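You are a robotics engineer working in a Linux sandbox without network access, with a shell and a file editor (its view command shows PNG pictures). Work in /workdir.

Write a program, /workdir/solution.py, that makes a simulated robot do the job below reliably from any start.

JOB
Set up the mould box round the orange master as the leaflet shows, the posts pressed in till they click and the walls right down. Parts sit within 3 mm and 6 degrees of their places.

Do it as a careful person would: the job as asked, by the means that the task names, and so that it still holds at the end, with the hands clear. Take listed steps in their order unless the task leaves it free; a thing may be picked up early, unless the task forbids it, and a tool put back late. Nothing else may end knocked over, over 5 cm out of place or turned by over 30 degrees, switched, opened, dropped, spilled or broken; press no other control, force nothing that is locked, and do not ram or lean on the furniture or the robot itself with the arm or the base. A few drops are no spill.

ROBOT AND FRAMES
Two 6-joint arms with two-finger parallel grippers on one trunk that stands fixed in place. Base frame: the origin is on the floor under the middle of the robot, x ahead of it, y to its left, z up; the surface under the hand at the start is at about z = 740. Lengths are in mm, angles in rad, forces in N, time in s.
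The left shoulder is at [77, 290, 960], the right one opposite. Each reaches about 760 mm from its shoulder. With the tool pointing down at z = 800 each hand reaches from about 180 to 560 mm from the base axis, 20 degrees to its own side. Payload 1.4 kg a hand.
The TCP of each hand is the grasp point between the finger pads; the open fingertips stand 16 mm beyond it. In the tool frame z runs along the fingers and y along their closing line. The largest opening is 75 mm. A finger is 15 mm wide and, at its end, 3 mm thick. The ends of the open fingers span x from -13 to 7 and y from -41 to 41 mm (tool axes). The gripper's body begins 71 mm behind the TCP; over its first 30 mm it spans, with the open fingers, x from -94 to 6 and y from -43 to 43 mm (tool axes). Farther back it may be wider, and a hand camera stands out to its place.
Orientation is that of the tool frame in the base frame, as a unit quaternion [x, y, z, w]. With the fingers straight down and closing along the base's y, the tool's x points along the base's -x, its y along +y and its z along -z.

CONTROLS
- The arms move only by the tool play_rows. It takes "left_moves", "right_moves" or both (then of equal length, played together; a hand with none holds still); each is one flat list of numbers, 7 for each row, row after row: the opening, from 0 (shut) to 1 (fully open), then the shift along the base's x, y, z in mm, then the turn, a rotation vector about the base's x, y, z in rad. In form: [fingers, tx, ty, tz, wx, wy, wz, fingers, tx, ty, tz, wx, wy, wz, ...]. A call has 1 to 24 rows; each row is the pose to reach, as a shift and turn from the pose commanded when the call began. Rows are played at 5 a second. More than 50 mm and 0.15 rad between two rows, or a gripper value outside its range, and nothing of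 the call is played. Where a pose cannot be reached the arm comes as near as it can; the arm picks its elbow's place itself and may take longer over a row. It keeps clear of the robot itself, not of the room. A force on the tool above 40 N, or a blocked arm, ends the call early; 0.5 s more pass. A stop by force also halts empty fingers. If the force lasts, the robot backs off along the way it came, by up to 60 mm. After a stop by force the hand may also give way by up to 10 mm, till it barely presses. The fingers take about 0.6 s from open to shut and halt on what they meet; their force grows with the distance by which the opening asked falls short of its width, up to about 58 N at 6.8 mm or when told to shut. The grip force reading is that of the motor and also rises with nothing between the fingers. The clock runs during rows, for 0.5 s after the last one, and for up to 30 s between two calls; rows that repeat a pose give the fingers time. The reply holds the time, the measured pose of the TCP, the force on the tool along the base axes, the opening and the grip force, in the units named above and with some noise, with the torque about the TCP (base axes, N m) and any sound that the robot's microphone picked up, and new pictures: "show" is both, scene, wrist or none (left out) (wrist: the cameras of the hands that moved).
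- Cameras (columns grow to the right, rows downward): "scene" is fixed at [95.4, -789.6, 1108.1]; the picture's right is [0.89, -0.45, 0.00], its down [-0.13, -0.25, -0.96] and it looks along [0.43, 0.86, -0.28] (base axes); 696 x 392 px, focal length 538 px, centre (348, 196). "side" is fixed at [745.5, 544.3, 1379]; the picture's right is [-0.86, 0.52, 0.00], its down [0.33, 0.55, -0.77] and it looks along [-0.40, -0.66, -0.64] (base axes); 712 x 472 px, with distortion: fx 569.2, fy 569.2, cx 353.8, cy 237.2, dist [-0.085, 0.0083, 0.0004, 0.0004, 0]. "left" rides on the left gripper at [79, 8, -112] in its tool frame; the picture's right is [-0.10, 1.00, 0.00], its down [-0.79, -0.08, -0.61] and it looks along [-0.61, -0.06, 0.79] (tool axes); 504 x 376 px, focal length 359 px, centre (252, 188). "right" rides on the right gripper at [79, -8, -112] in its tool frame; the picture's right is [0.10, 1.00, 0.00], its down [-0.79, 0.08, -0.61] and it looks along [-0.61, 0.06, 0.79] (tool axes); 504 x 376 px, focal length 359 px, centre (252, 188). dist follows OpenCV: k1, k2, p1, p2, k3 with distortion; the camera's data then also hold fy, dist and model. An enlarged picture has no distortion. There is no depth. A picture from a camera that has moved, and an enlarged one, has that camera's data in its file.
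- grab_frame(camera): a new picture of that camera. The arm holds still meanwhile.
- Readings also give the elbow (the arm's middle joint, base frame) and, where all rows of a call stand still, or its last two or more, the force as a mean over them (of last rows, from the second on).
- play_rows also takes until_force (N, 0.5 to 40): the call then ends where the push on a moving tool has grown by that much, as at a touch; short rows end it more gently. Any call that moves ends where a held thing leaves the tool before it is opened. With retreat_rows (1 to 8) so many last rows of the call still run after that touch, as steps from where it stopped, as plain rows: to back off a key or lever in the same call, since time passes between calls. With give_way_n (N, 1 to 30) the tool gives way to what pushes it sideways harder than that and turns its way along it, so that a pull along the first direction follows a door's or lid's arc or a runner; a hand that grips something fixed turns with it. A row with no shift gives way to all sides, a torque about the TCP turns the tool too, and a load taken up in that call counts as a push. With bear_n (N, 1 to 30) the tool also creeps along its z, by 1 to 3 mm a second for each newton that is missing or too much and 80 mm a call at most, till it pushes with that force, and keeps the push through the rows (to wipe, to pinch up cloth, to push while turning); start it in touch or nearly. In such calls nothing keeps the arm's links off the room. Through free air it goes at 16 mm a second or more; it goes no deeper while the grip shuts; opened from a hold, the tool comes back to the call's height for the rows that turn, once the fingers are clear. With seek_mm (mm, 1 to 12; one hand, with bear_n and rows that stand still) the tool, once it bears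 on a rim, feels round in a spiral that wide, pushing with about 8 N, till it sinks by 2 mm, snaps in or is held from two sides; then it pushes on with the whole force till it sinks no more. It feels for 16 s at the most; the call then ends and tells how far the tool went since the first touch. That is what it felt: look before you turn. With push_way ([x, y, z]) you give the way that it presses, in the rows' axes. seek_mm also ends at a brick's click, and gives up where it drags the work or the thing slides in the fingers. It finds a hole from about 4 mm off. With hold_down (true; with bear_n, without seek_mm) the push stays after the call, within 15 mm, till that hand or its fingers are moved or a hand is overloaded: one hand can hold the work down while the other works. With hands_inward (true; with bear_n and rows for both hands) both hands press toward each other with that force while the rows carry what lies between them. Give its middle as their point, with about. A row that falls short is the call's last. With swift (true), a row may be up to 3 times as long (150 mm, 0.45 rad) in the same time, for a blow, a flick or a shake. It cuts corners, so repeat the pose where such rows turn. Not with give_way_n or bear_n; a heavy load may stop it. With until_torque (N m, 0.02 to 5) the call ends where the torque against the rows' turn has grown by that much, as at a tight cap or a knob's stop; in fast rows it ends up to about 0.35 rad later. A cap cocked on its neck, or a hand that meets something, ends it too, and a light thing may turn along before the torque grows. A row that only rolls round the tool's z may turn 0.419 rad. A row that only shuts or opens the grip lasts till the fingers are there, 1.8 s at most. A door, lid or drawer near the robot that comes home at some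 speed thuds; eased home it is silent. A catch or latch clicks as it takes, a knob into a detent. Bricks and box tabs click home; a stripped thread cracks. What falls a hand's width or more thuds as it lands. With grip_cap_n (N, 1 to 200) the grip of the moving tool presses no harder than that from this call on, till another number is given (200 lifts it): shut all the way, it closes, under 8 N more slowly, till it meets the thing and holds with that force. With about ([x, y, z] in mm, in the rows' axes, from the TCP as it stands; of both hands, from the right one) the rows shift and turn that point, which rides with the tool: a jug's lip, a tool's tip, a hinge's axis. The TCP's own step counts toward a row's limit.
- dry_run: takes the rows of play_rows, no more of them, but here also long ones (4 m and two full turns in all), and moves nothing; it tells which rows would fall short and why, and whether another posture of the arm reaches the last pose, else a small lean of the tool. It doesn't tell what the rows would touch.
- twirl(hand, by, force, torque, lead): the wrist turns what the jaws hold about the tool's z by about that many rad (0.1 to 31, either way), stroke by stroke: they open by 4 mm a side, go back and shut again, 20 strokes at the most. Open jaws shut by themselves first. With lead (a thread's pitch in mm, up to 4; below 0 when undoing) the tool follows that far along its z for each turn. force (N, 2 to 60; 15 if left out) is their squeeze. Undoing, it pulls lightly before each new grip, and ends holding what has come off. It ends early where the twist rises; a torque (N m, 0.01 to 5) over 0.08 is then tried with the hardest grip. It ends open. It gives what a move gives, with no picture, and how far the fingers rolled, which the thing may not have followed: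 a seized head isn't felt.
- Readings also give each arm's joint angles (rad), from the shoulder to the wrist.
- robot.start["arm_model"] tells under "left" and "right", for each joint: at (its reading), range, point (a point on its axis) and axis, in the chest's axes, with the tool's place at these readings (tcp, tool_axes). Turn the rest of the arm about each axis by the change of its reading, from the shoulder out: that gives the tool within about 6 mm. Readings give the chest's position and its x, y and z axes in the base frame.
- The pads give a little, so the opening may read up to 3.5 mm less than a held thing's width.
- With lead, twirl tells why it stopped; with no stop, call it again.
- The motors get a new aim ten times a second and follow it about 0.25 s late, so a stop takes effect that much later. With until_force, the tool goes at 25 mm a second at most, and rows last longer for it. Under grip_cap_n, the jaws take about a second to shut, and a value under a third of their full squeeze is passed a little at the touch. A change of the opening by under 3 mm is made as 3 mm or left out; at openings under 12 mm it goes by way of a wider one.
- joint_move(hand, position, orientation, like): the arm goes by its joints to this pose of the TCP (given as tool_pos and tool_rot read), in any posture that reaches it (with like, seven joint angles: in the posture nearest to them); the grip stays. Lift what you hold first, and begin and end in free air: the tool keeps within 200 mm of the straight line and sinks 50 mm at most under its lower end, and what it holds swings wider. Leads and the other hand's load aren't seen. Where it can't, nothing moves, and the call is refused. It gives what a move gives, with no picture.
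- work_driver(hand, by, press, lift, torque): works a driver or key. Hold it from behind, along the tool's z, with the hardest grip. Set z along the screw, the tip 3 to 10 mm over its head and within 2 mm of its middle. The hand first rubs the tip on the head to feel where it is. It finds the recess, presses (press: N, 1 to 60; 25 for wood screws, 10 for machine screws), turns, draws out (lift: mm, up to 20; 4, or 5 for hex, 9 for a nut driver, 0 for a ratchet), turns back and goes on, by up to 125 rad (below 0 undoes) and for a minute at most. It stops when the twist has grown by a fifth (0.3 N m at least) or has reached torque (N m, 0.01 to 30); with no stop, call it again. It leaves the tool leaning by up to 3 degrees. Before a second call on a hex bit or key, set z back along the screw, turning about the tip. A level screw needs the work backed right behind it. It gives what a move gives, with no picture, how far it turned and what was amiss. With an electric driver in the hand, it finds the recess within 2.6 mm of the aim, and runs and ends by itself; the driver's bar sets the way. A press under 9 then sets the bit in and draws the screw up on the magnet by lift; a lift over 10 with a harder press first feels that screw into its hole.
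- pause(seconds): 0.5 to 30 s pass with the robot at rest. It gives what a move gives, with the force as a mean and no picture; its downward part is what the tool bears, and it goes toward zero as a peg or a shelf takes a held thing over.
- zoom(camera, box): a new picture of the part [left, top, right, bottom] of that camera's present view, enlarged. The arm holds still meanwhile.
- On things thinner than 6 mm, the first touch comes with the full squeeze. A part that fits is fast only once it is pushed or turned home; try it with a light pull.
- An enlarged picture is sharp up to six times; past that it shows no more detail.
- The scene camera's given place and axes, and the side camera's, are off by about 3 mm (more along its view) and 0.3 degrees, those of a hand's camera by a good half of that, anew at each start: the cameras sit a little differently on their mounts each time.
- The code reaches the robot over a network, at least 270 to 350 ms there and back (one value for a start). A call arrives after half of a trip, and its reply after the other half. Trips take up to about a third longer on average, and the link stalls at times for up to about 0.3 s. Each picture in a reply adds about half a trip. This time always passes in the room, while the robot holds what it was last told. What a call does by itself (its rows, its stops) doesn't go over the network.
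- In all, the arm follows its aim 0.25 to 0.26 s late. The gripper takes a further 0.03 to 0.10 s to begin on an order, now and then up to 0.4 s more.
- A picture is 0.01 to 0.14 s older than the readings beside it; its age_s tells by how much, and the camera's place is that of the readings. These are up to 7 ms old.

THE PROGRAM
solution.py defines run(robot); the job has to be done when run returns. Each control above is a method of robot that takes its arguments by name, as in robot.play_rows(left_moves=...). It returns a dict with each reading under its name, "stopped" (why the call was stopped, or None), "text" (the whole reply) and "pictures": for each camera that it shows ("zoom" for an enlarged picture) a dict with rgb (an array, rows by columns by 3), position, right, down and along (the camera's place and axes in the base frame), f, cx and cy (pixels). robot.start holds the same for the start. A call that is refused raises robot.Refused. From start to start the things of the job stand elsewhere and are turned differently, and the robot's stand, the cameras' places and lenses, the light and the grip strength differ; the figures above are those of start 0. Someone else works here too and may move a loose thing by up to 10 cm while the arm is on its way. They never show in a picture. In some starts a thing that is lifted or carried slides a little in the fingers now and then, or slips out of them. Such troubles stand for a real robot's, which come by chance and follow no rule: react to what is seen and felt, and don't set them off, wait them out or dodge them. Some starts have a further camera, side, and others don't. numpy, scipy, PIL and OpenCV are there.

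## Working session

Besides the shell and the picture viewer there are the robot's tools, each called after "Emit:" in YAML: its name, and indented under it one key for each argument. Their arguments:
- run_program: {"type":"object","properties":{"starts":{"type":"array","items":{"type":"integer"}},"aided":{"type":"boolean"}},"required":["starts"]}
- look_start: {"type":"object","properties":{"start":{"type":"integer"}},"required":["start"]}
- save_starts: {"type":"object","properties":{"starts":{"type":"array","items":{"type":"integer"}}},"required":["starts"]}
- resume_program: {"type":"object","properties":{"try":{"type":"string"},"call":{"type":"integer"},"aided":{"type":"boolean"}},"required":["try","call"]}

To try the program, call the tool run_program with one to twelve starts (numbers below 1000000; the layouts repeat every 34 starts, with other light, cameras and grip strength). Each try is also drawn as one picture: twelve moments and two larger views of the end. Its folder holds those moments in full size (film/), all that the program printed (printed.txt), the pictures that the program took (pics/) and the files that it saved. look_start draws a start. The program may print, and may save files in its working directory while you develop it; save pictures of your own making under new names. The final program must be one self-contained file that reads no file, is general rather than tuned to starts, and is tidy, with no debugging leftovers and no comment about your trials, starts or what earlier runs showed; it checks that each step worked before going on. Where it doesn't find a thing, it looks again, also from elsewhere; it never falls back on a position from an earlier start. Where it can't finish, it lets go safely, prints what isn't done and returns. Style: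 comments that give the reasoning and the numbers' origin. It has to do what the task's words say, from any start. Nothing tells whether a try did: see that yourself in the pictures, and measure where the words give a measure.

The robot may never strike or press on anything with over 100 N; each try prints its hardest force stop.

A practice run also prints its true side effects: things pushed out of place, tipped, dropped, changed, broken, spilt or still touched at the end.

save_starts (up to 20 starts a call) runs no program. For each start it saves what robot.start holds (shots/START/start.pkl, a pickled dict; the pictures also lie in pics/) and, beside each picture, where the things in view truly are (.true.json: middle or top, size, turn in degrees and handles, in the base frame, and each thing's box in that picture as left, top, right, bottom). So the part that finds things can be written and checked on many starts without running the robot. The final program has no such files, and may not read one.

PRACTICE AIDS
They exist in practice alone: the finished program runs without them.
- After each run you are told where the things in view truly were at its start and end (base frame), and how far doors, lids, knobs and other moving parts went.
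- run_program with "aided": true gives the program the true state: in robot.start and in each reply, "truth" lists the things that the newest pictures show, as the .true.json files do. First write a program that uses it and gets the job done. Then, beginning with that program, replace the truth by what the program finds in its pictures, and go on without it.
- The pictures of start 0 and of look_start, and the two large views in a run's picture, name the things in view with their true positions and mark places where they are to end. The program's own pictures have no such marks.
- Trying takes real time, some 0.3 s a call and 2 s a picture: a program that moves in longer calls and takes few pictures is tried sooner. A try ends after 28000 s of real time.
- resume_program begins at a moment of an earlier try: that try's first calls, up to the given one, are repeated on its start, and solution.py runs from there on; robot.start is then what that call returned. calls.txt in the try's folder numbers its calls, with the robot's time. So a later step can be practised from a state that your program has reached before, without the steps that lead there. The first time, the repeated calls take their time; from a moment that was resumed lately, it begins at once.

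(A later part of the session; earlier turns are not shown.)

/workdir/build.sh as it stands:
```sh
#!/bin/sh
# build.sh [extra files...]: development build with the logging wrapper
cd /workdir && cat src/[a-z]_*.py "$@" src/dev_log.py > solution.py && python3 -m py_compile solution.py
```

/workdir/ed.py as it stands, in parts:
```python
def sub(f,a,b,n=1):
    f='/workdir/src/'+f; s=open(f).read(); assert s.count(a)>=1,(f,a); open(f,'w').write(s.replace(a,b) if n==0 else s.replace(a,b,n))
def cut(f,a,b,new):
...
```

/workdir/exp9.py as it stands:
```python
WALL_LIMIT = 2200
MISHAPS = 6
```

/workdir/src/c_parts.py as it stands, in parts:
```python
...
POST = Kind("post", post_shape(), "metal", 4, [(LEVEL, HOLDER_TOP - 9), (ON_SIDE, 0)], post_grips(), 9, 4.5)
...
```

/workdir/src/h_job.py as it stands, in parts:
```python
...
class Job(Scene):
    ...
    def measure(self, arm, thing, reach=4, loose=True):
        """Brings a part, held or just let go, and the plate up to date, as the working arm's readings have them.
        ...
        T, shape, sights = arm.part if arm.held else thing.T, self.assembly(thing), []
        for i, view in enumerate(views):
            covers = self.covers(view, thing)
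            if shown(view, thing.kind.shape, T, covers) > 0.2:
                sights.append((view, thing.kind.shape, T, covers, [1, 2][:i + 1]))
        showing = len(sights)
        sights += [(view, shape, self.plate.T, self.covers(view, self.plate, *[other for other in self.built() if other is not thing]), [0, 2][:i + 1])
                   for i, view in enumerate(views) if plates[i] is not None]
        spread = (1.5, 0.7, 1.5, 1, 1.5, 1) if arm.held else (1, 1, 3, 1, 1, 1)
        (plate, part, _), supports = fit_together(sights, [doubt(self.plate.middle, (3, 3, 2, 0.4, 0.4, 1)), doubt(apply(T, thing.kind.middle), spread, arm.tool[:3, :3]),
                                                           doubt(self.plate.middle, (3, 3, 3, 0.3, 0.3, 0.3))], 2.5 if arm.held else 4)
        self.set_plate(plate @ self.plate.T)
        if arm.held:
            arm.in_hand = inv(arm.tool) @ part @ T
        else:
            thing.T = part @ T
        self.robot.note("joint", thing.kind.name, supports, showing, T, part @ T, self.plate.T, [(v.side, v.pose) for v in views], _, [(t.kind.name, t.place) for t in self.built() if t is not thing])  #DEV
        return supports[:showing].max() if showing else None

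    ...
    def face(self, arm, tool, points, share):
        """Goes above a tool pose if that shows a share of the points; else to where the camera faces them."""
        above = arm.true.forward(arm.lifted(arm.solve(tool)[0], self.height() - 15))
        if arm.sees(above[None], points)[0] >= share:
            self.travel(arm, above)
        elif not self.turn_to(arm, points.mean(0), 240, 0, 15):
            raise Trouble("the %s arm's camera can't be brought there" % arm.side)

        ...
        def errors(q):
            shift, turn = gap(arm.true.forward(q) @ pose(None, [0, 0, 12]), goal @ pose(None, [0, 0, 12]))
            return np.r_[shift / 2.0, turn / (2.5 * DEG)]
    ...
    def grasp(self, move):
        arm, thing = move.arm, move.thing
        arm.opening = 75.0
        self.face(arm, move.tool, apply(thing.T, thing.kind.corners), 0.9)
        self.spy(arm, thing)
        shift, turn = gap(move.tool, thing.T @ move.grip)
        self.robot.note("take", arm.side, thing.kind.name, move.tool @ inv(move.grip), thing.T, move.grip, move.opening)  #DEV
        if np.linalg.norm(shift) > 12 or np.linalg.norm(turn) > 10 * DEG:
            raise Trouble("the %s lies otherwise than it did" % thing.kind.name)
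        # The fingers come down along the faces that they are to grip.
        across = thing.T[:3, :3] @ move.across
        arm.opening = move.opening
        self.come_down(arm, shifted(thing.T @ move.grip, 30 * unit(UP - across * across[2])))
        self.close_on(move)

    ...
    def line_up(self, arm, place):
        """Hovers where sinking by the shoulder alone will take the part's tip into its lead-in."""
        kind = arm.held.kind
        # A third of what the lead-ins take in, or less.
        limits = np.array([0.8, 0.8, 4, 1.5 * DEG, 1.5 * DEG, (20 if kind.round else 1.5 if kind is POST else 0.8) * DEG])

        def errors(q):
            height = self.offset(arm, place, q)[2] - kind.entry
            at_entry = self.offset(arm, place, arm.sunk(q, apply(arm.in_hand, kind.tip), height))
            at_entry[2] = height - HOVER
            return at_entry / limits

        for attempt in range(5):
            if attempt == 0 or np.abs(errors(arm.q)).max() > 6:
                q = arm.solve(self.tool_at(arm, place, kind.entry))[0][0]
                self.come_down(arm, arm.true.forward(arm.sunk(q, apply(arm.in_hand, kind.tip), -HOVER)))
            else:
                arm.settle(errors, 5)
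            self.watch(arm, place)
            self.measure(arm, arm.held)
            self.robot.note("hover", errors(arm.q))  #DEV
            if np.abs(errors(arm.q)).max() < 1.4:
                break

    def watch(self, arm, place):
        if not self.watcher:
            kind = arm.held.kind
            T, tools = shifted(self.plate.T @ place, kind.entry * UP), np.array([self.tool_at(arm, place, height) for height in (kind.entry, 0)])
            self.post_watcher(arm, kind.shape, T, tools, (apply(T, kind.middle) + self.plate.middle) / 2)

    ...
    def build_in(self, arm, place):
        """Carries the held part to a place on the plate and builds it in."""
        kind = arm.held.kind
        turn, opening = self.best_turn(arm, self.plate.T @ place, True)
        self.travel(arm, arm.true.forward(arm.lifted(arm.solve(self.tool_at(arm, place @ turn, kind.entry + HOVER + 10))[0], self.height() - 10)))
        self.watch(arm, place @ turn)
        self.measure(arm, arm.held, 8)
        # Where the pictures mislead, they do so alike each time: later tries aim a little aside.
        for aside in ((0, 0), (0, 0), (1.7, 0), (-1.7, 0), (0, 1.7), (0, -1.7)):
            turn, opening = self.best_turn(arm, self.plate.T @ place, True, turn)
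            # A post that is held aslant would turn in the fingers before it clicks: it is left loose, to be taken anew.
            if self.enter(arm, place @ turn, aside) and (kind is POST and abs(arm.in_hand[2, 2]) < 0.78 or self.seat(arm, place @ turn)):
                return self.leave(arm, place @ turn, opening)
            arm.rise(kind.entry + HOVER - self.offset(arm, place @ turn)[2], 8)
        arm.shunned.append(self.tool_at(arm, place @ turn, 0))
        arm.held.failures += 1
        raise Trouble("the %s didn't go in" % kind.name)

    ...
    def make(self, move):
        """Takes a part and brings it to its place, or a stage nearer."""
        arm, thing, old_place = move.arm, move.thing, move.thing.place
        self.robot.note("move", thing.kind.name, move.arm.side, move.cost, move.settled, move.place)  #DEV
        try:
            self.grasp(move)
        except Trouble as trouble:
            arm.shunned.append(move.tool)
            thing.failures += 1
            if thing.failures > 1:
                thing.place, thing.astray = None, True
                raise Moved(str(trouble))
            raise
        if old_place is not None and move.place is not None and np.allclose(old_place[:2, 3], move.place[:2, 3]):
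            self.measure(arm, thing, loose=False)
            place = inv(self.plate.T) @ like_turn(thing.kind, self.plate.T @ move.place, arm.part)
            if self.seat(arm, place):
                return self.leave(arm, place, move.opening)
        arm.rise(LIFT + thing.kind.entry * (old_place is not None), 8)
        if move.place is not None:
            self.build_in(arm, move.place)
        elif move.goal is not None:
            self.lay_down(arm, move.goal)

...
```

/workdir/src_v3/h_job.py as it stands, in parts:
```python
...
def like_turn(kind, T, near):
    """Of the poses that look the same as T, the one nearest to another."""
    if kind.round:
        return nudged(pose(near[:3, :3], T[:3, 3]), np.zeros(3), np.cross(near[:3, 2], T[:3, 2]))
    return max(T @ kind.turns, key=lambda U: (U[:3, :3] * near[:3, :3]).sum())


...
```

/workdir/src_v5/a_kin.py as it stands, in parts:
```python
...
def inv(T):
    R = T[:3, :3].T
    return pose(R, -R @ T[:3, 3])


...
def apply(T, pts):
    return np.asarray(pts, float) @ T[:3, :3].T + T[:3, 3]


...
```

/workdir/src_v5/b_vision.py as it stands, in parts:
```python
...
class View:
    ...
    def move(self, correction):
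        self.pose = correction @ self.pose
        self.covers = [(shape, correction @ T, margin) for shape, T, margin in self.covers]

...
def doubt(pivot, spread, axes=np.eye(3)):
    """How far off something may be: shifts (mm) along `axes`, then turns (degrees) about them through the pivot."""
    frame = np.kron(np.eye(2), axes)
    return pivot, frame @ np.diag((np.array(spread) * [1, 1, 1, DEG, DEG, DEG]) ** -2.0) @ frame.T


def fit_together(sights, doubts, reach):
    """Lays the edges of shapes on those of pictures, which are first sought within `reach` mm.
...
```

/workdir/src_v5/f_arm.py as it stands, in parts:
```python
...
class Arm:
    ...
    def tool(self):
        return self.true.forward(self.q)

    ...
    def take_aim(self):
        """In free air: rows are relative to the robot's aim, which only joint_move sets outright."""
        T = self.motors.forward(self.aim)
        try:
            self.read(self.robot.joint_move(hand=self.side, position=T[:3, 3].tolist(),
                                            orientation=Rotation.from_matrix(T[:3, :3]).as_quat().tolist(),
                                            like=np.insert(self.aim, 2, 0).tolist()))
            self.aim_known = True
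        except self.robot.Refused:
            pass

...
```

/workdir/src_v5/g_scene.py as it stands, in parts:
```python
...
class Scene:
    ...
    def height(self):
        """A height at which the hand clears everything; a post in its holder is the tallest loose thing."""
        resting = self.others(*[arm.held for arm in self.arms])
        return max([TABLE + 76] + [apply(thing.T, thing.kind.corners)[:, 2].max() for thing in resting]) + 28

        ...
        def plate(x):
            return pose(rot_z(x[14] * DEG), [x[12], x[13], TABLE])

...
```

```bash
cd /workdir; cp -r src src_v6; cat > /tmp/e1.py <<'E'
import sys; sys.path.insert(0,'/workdir')
from ed import *
sub('h_job.py','''        spread = (1.5, 0.7, 1.5, 1, 1.5, 1) if arm.held else (1, 1, 3, 1, 1, 1)
        (plate, part, _), supports = fit_together(sights, [doubt(self.plate.middle, (3, 3, 2, 0.4, 0.4, 1)), doubt(apply(T, thing.kind.middle), spread, arm.tool[:3, :3]),
''','''        # Only a view from the side tells the height of a part that stands free.
        from_side = any(2 in indices for *_, indices in sights[:showing])
        spread = ((1.5, 0.7, 1.5, 1, 1.5, 1), arm.tool[:3, :3]) if arm.held else ((1, 1, 3 if from_side else 0.05, 1, 1, 1),)
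        (plate, part, _), supports = fit_together(sights, [doubt(self.plate.middle, (3, 3, 2, 0.4, 0.4, 1)), doubt(apply(T, thing.kind.middle), *spread),
''')
sub('h_job.py','''            self.measure(arm, thing, loose=False)
            place = inv(self.plate.T) @ like_turn(thing.kind, self.plate.T @ move.place, arm.part)
''','''            place = inv(self.plate.T) @ like_turn(thing.kind, self.plate.T @ move.place, arm.part)
            if thing.kind is not POST:
                self.watch(arm, place)
            self.measure(arm, thing, loose=False)
''')
sub('h_job.py','''        self.face(arm, move.tool, apply(thing.T, thing.kind.corners), 0.9)
''','''        self.face(arm, move.tool, apply(thing.T, thing.kind.corners), 0.9)
        arm.take_aim()
''')
sub('h_job.py','''self.height() - 10)))
        self.watch(arm, place @ turn)
''','''self.height() - 10)))
        arm.take_aim()
        self.watch(arm, place @ turn)
''')
sub('h_job.py','''        for attempt in range(5):
            if attempt == 0 or np.abs(errors(arm.q)).max() > 6:
''','''        for attempt in range(6):
            if attempt in (0, 3) or np.abs(errors(arm.q)).max() > 6:
''')
sub('f_arm.py','''        """In free air: rows are relative to the robot's aim, which only joint_move sets outright."""
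''','''        """In free air, before fine work: rows are relative to the robot's aim, which only joint_move sets outright.

        The robot moves that aim itself at a stop, and by some millimetres at times on long ways.
        """
''')
E
python3 /tmp/e1.py; cat src/c_parts.py
```

```text
# ---------------------------------------------------------------- the things of the job (sizes in mm)

TABLE = 740.0
PLATE_TOP, HOLDER_TOP = 16.0, 20.0
SOCKETS = [(x, y) for x in (-55, 55) for y in (-42, 42)]
HOLDER_SOCKETS = [(x, y) for x in (-26, 26) for y in (-26, 26)]


def add_sockets(shape, places, z):
    for at in places:
        shape.loop(rectangle(7.4, 7.4, z, at), 4, 1.5, 0.5)
        shape.loop(rectangle(6.2, 6.2, z - 1.25, at), 3, 1.5)


def slab(hx, hy, top):
    """A block with rounded corners and a 1 mm chamfer round its top."""
    shape = Shape().solid(np.vstack([rectangle(hx, hy, 0), rectangle(hx, hy, top - 1.5)]))
    shape.loop(rectangle(hx, hy, top - 1), 7, 7, 0.5)
    shape.loop(rectangle(hx - 1, hy - 1, top), 7, 7, 0.5)
    shape.loop(rectangle(hx, hy, 0.3), 7, 7)
    return shape


def plate_shape():
    shape = slab(85, 70, PLATE_TOP)
    add_sockets(shape, SOCKETS, PLATE_TOP)
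    shape.circle(2.75, 24, 6)
    shape.flank(4, 17, 4, 21.5, 2)
    return shape


def post_holder_shape():
    shape = slab(52, 52, HOLDER_TOP)
    add_sockets(shape, HOLDER_SOCKETS, HOLDER_TOP)
    return shape


def funnel_holder_shape():
    shape = slab(28, 28, 24)
    shape.circle(6.2, 22.7, 12)
    return shape


def post_shape():
    """Origin at the shoulder: a core with four corner bars, tapered on top, and the tenon below."""
    shape = Shape().solid(box_corners((-5, 5), (-5, 5), (0, 54)))
    shape.solid(np.vstack([rectangle(6, 6, 0), rectangle(6, 6, -8), rectangle(5, 5, -9)]))
    for k in range(4):
        R = rot_z(k * np.pi / 2)
        low, mid, top = (np.array([[s, s, z], [10, s, z], [10, 10, z], [s, 10, z]]) @ R.T
                         for s, z in ((2.85, 0), (2.85, 53), (4.45, 56)))
        shape.solid(np.vstack([low, mid, top]))
        shape.loop(top, 2, 0.7)
        shape.line(low[2], top[2], 4, 1)
        for i in (1, 3):
            shape.line(low[i], mid[i], 4, 1, 0.7)
            shape.line(low[i], low[2], 2, 0.7)
        shape.line(R @ [6, 6, 0], R @ [6, 6, -8], 2.3, 0.7)
        shape.line(R @ [5, -2.85, 54], R @ [5, 2.85, 54], 2.2, 0.7, 0.7)
    shape.loop(rectangle(5, 5, -9), 2, 0.7, 0.7)
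    shape.loop(rectangle(6, 6, -8), 2.2, 0.7, 0.7)
    return shape


def wall_shape(half, notch):
    """Origin in the middle of the lower edge; x runs along the wall."""
    rim = [(half, 0), (half, 52), *notch, *[(-x, z) for x, z in notch[::-1]], (-half, 52), (-half, 0)]
    shape = Shape().solid(box_corners((-half, half), (-2.5, 2.5), (0, min(z for _, z in rim[1:-1]))))
    for sign in (-1, 1):
        if notch:
            shape.solid([[sign * x, y, z] for x, z in rim[:4] for y in (-2.5, 2.5)])
        shape.loop(np.array([[x, sign * 2.5, z] for x, z in rim]), 3.5, 0.7)
    # Seen edge-on, as it is in the hand, only the short edges tell where a wall is along itself.
    for x, z in rim:
        shape.line([x, -2.5, z], [x, 2.5, z], 0.6, 0.7, 1.5)
    for x in (-half, half) if notch else ():
        shape.line([x, -2.5, 48], [x, 2.5, 48], 0.6, 0.7, 0.5)      # a seam
    return shape


def bridge_shape():
    """Origin on the ground between the feet; the bar spans z 9 to 18."""
    shape = Shape().solid(box_corners((-69, 69), (-13, 13), (9, 17.5)))
    shape.loop(rectangle(68.8, 12.8, 17.7), 3.5, 1)
    for sign in (-1, 1):
        foot = [(58.1, 9), (61.1, 0), (69, 0), (69, 17.5)]
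        shape.solid([[sign * x, y, z] for x, z in foot for y in (-13, 13)])
        shape.line([-58, sign * 13, 9], [58, sign * 13, 9], 4, 1)
        for z in (0, 9):            # the foot's lower edge, and its seam with the bar
            shape.line([sign * 69, -13, z], [sign * 69, 13, z], 3, 1)
        for (x0, z0), (x1, z1) in zip(foot, foot[1:]):
            for y in (-13, 13):
                shape.line([sign * x0, y, z0], [sign * x1, y, z1], 2.5, 0.7)
        shape.line([sign * 61.1, -13, 0], [sign * 61.1, 13, 0], 3, 1)
    shape.circle(7.5, 18, 12, 0.5)
    shape.circle(6.2, 16.7, 16)
    shape.circle(6.2, 9, 16)
    return shape


def funnel_shape():
    """Origin at the tip of the spout."""
    shape = Shape().solid(np.vstack([ring(24, 46, 32), ring(24, 35, 32), ring(10.4, 16.7, 32), ring(10.4, 15, 32)]))
    shape.solid(np.vstack([ring(5.75, 15), ring(5.75, 0)]))
    shape.circle(24, 46, 36)
    shape.circle(22.1, 46, 36, 0.7)
    shape.circle(24, 35, 30, 0.5)
    shape.circle(10.4, 15, 18, 0.7)
    shape.circle(5.6, 0.3, 14)
    shape.flank(24, 35, 24, 46, 3)
    shape.flank(10.4, 16.7, 24, 35, 6)
    shape.flank(5.75, 1, 5.75, 15, 4)
    return shape


def master_shape():
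    shape = Shape().solid(np.vstack([ring(23.3, 1, 32), ring(23.3, 30, 32), ring(21.8, 32, 32)]))
    shape.circle(21.8, 32, 36)
    shape.circle(19.2, 32, 36)
    shape.circle(23.3, 1, 36, 0.5)
    shape.circle(4.5, 1, 12)                # the hole for the plate's pin
    shape.flank(23.3, 2, 23.3, 29, 7)
    return shape


def hold(tip, tilt, lean=0.0, skew=0.0):
    """Tool pose in a part's axes: the fingers close along y and end at `tip`.

    A tilt (degrees) above 0 lowers the hand's camera; lean and skew set the pads askew on the part.
    """
    R = rot_z(skew * DEG) @ rot([lean * DEG, 0, 0]) @ rot([0, -tilt * DEG, 0]) @ np.diag([-1.0, 1, -1])
    return pose(R, tip - R @ [1, 0, 16])


def all_round(R, at, width, beyond, tilts=(*range(-165, -29, 15), *range(75, 181, 15)), cost=3):
    """Holds for a part that has fallen: they close along R's y through the point `at`, which the fingertips pass by `beyond`."""
    return [(pose(R, at) @ hold(np.zeros(3), tilt) @ pose(None, [0, 0, beyond]), width, cost) for tilt in tilts]


class Kind:
    """A kind of thing: its looks, its like turns about z, the ways it rests and the ways to hold it.

    `entry` is the height above its place at which it meets the lead-in on its way down; below `inside` it is past it.
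    """

    def __init__(self, name, shape, colour, turns, rests, grips=(), entry=0, inside=0):
        self.name, self.shape, self.colour = name, shape, colour
        self.turns = np.array([pose(rot_z(2 * np.pi * k / turns)) for k in range(turns)])
        self.round = turns > 4
        self.corners = np.vstack(shape.corners)
        self.middle = (self.corners.min(0) + self.corners.max(0)) / 2
        self.bulk = Shape().solid(self.corners)
        points = np.random.default_rng(0).uniform(self.corners.min(0), self.corners.max(0), (600, 3))
        self.core = points[shape.distance(points) < -0.8]
        self.rests = [self.resting(R, height) for R, height in rests]
        self.holds = np.array([T for T, _, _ in grips])
        self.widths = np.array([width for _, width, _ in grips])
        self.costs = np.array([cost for _, _, cost in grips])
        # A part that is gripped askew turns till it lies flat on the pads: that hold is listed before its askew ones.
        self.square = np.array([np.abs(T[:3, 1]).max() > 0.9999 for T in self.holds], bool)
        self.settled = np.maximum.accumulate(np.arange(len(grips)) * self.square).astype(int)
        self.entry, self.inside, self.tip = entry, inside, self.corners[:, 2].min() * UP

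    def resting(self, R, height):
        """The pose with this turn, the middle over the origin and the lowest corner at a height over the table."""
        return pose(R, [*-(R @ self.middle)[:2], TABLE + height - (self.corners @ R[2]).min()])

    def falls(self):
        """Poses about 15 degrees apart for all the ways in which it may lie or lean: low down, or on top of the box."""
        ups = np.zeros((0, 3))
        for up in [*np.eye(3), *-np.eye(3), *unit(np.random.default_rng(0).normal(size=(2000, 3)))]:
            if not (ups @ (self.turns[:, :3, :3] @ up).T > np.cos(13 * DEG)).any():
                ups = np.vstack([ups, up])
        turns = [rot([0, -np.arccos(z), 0]) @ rot_z(-np.arctan2(y, x)) for x, y, z in ups]
        return [self.resting(R, height) for R in turns for height in (8, 50)]

    def skin(self, rest):
        """Points of a resting thing that show its colour from wherever above it is seen."""
        points, (low, *_, high) = apply(rest, self.core), np.sort(apply(rest, self.corners)[:, 2])
        points = points[points[:, 2] > low + 0.45 * (high - low)][:24]
        if self.colour == "metal" and np.abs(rest[2, :3]).max() > 0.999:        # its sides mirror the table
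            points[:, 2] = high
        return points


LEVEL, ON_SIDE = np.eye(3), rot([0, np.pi / 2, 0])
ENDWAYS = rot([np.pi / 2, 0, 0])        # for holds that close along a part's z


def post_grips():
    grips = [(hold([0, 0, 32], tilt), 20, abs(tilt) / 40) for tilt in (0, 12, 24, 36, 48, -12, -24)]
    # Held aslant, a post can be both taken off the table and stood up.
    grips += [(hold([-2.5 * np.sign(tilt), 0, z], tilt), 20, 1.5) for tilt in (-42, -48, -54, 54, 59, 64) for z in (36, 42)]
    # From straight above, a lying post can only be laid elsewhere: by its sides or by its ends.
    grips += [(hold([-2.5 * np.sign(tilt), 0, z], tilt), 20, abs(z - 28) / 20 + abs(abs(tilt) - 90) / 40)
              for tilt in (-70, -90, -110, 70, 90, 110) for z in (8, 18, 28, 38, 48)]
    grips += [(pose(R, [0, 0, 23.5]) @ hold([0, 0, -3], 0), 65, 2.5) for R in (ENDWAYS, ENDWAYS.T)]
    return grips + all_round(LEVEL, [0, 0, 12], 20, 6, (130, 150, 165, 180, -165, -150, -130))


def wall_grips(half):
    grips = [(hold([x, 0, 33], tilt, lean), round(5 + 38 * np.sin(abs(lean) * DEG)), abs(tilt) / 40 + abs(x) / 30 + abs(lean))
             for tilt in (0, 12, 24, 33, 41, 48, 54, 60, -12, -24) for x in (-26, -18, -9, 0, 9, 18, 26)
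             for lean in (0, -3, 3, -6, 6, -9, 9, -12, 12, -16, 16)]
    # A wall that lies flat can only be taken by its upper and lower edges: beside the notch, or at an end that juts out.
    grips += [grip for R in (ENDWAYS, ENDWAYS.T) for x in (-25, 25, 3.5 - half, half - 3.5)
              for grip in all_round(R, [x, 0, 26], 52, 0.5, range(-45, 46, 15), 8)]
    # One that leans on something is taken by its faces, if need be only 9 mm from an edge.
    grips += [grip for x in (-15, 15) for grip in all_round(LEVEL, [x, 0, 26], 5, -8)]
    return grips + [(hold([x, 0, z], tilt), 5, 6) for x in (9 - half, -20, 20, half - 9) for z in (9, 43) for tilt in range(-165, 181, 15)
                    if np.cos(tilt * DEG) * (z - 26) > 0 or np.sin(tilt * DEG) * x < -20]


def bridge_grips():
    # Far out and crosswise, it is only reached by a hand that is set askew on it, and that leans outward as well.
    grips = [(hold([x, 0, z], tilt, lean * np.sign(skew), skew), round(26 / np.cos(skew * DEG) + 24 * abs(np.tan(skew * DEG))),
              abs(tilt) / 40 + abs(x) / 30 + abs(skew) / 5 + (lean + z - 7) / 3)
             for tilt, z in ((0, 7), (15, 7), (30, 7), (42, 7), (49, 7), (-15, 7), (36, 11.5), (45, 11.5), (53, 11.5))
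             for x in (0, -22, 22, -50, 50) for skew in (0, -15, 15, -30, 30, -40, 40, -48, 48)
             for lean in ((0, 5, 10) if skew and z > 10 else (0,))]
    grips += [grip for x in (-45, -22, 22, 45) for grip in all_round(LEVEL, [x, 0, 13.5], 26, 2.5, (-60, -30, 120, 150, 165, 180, -165, -150, -120))]
    return grips + [grip for R in (ENDWAYS, ENDWAYS.T) for x in (-30, 30) for grip in all_round(R, [x, 0, 13.5], 9, 3, range(-45, 46, 15))]


def cup_grips(width, heights):
    """The fingertips pass the axis by 6 mm, so that the pads' faces hold the widest part."""
    return [(hold([1 + 6 * np.sin(tilt * DEG), 0, z], tilt), width, abs(tilt - 10) / 40 + (z - heights[0]) / 8)
            for tilt in (0, 10, 20, 28, 36, 43, 49, 54, 58, 61, -12) for z in heights]


def master_grips():
    ends = [grip for R in (ENDWAYS, ENDWAYS.T) for grip in all_round(R, [0, 0, 16], 32, -4, [0])]
    return cup_grips(46.6, (14, 20, 26)) + all_round(LEVEL, [0, 0, 16], 46.6, 5) + ends


def funnel_grips():
    return cup_grips(48, (29, 34)) + all_round(LEVEL, [0, 0, 39], 48, 4) + all_round(LEVEL, [0, 0, 6], 11.5, 5, (90, 120, 150, 180, -150, -120, -90))


PLATE = Kind("base plate", plate_shape(), "dark", 2, [(LEVEL, 0)])
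POST = Kind("post", post_shape(), "metal", 4, [(LEVEL, HOLDER_TOP - 9), (ON_SIDE, 0)], post_grips(), 9, 4.5)
MASTER = Kind("master", master_shape(), "orange", 24, [(LEVEL, 1)], master_grips(), 8, 3.5)
WHITE = Kind("white wall", wall_shape(49.5, []), "white", 2, [(LEVEL, 8)], wall_grips(49.5), 56, 45)
BLUE = Kind("blue wall", wall_shape(36.5, [(15.1, 52), (13.7, 48)]), "blue", 2, [(LEVEL, 8)], wall_grips(36.5), 56, 45)
BRIDGE = Kind("bridge", bridge_shape(), "yellow", 2, [(LEVEL, 0)], bridge_grips(), 4, 2)
FUNNEL = Kind("funnel", funnel_shape(), "red", 24, [(LEVEL, 0), (LEVEL, 9)], funnel_grips(), 15, 10.5)
POST_HOLDER = Kind("post holder", post_holder_shape(), "brown", 4, [(LEVEL, 0)])
WALL_HOLDER = Kind("wall holder", slab(58, 96, HOLDER_TOP), "brown", 2, [(LEVEL, 0)])
FUNNEL_HOLDER = Kind("funnel holder", funnel_holder_shape(), "brown", 4, [(LEVEL, 0)])

# The leaflet's steps in their order, with the parts' places in the plate's axes.
STEPS = [(POST, [pose(None, [x, y, PLATE_TOP]) for x, y in SOCKETS]),
         (MASTER, [pose(None, [0, 0, PLATE_TOP])]),
         (WHITE, [pose(None, [0, y, PLATE_TOP]) for y in (-42, 42)]),
         (BLUE, [pose(rot_z(np.pi / 2), [x, 0, PLATE_TOP]) for x in (-55, 55)]),
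         (BRIDGE, [pose(None, [0, 0, PLATE_TOP + 39])]),
         (FUNNEL, [pose(None, [0, 0, PLATE_TOP + 42])])]


class Thing:
    def __init__(self, kind, T, merit=1.0):
        self.kind, self.T, self.merit = kind, T, merit
        self.place = None               # its place in the plate's axes, once it is built in
        self.home = False               # whether it is right down there, and a post has clicked
        self.astray = False             # whether it may have fallen, and so may lie anyhow
        self.failures = 0               # how often in a row it couldn't be taken, or didn't go in

    @property
    def middle(self):
        return apply(self.T, self.kind.middle)

    @property
    def lying(self):
        return self.T[2, 2] < 0.5


# ---------------------------------------------------------------- the hand (tool axes)

def hand_solids(width):
    """Corners of the convex pieces of the hand at this opening."""
    sections = [[(6.5, 2.5, 16), (-4.5, 2.5, 16)], [(6.5, 6, 0), (-20, 4, 0)], [(6.5, 13, -22), (-42, 7, -22)],
                [(6.5, 18, -35), (-60, 10, -35)], [(6.5, 22, -48), (-93, 12, -48)], [(6.5, 23, -72), (-93, 23, -72)]]
    solids = [np.array([[x, sign * (width / 2 + y * outer), z] for x, y, z in a + b for outer in (0, 1)])
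              for a, b in zip(sections, sections[1:]) for sign in (-1, 1)]
    solids.append(box_corners((-94, 7), (-43, 43), (-100, -62)))
    solids.append(np.vstack([ring(31, z, 8) for z in (-100, -200)]) + [-44, 0, 0])
    solids.append(box_corners((72, 102), (-22, 22), (-137, -107)))      # the camera, on either hand
    solids.append(box_corners((-15, 72), (-13, 13), (-132, -120)))      # its stalk
    return solids


@lru_cache(None)
def hand_shape(width, whole=False):
    """The part of a hand that lies before its own camera, or the whole."""
    shape = Shape()
    for corners in hand_solids(width)[:None if whole else 11]:
        shape.solid(corners)
    return shape


@lru_cache(None)
def hand_points(width):
    """Points on the hand's edges and across its faces, and the room that each should keep."""
    points = []
    for corners in hand_solids(width):
        step = 4 if corners[:, 2].max() > -30 else 9
        for face in ConvexHull(corners).simplices:
            for a, b in zip(corners[face], corners[np.roll(face, 1)]):
                points.append(np.linspace(a, b, 2 + int(np.linalg.norm(b - a) / step)))
    points = np.unique(np.vstack(points).round(1), axis=0)
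    # Errors of the tool's angle count the more the farther a point is from the fingertips.
    return points, np.minimum(np.linalg.norm(points - [0, 0, 16], axis=1) / 30, 4)


def finger_edges():
    """The edges that a hand's camera sees of its fully open fingers."""
    shape = Shape()
    for sign in (-1, 1):
        side = np.array([1, sign, 1])
        shape.line(side * [5.3, 41.7, 8.4], side * [5.3, 45.0, -10.6], 1.5, 1)
        shape.line(side * [5.3, 45.0, -10.6], side * [5.3, 63.8, -55.6], 2.3, 2)
        shape.line(side * [-12.6, 37.5, 8.4], side * [-41.8, 38.8, -27.6], 2.4, 2)
        shape.line(side * [3.8, 37.5, 15], side * [-4.2, 37.5, 15], 1.1, 0.5)
    return shape
```

```bash
cd /workdir; ./build.sh exp9.py
```

```text
(no output)
```

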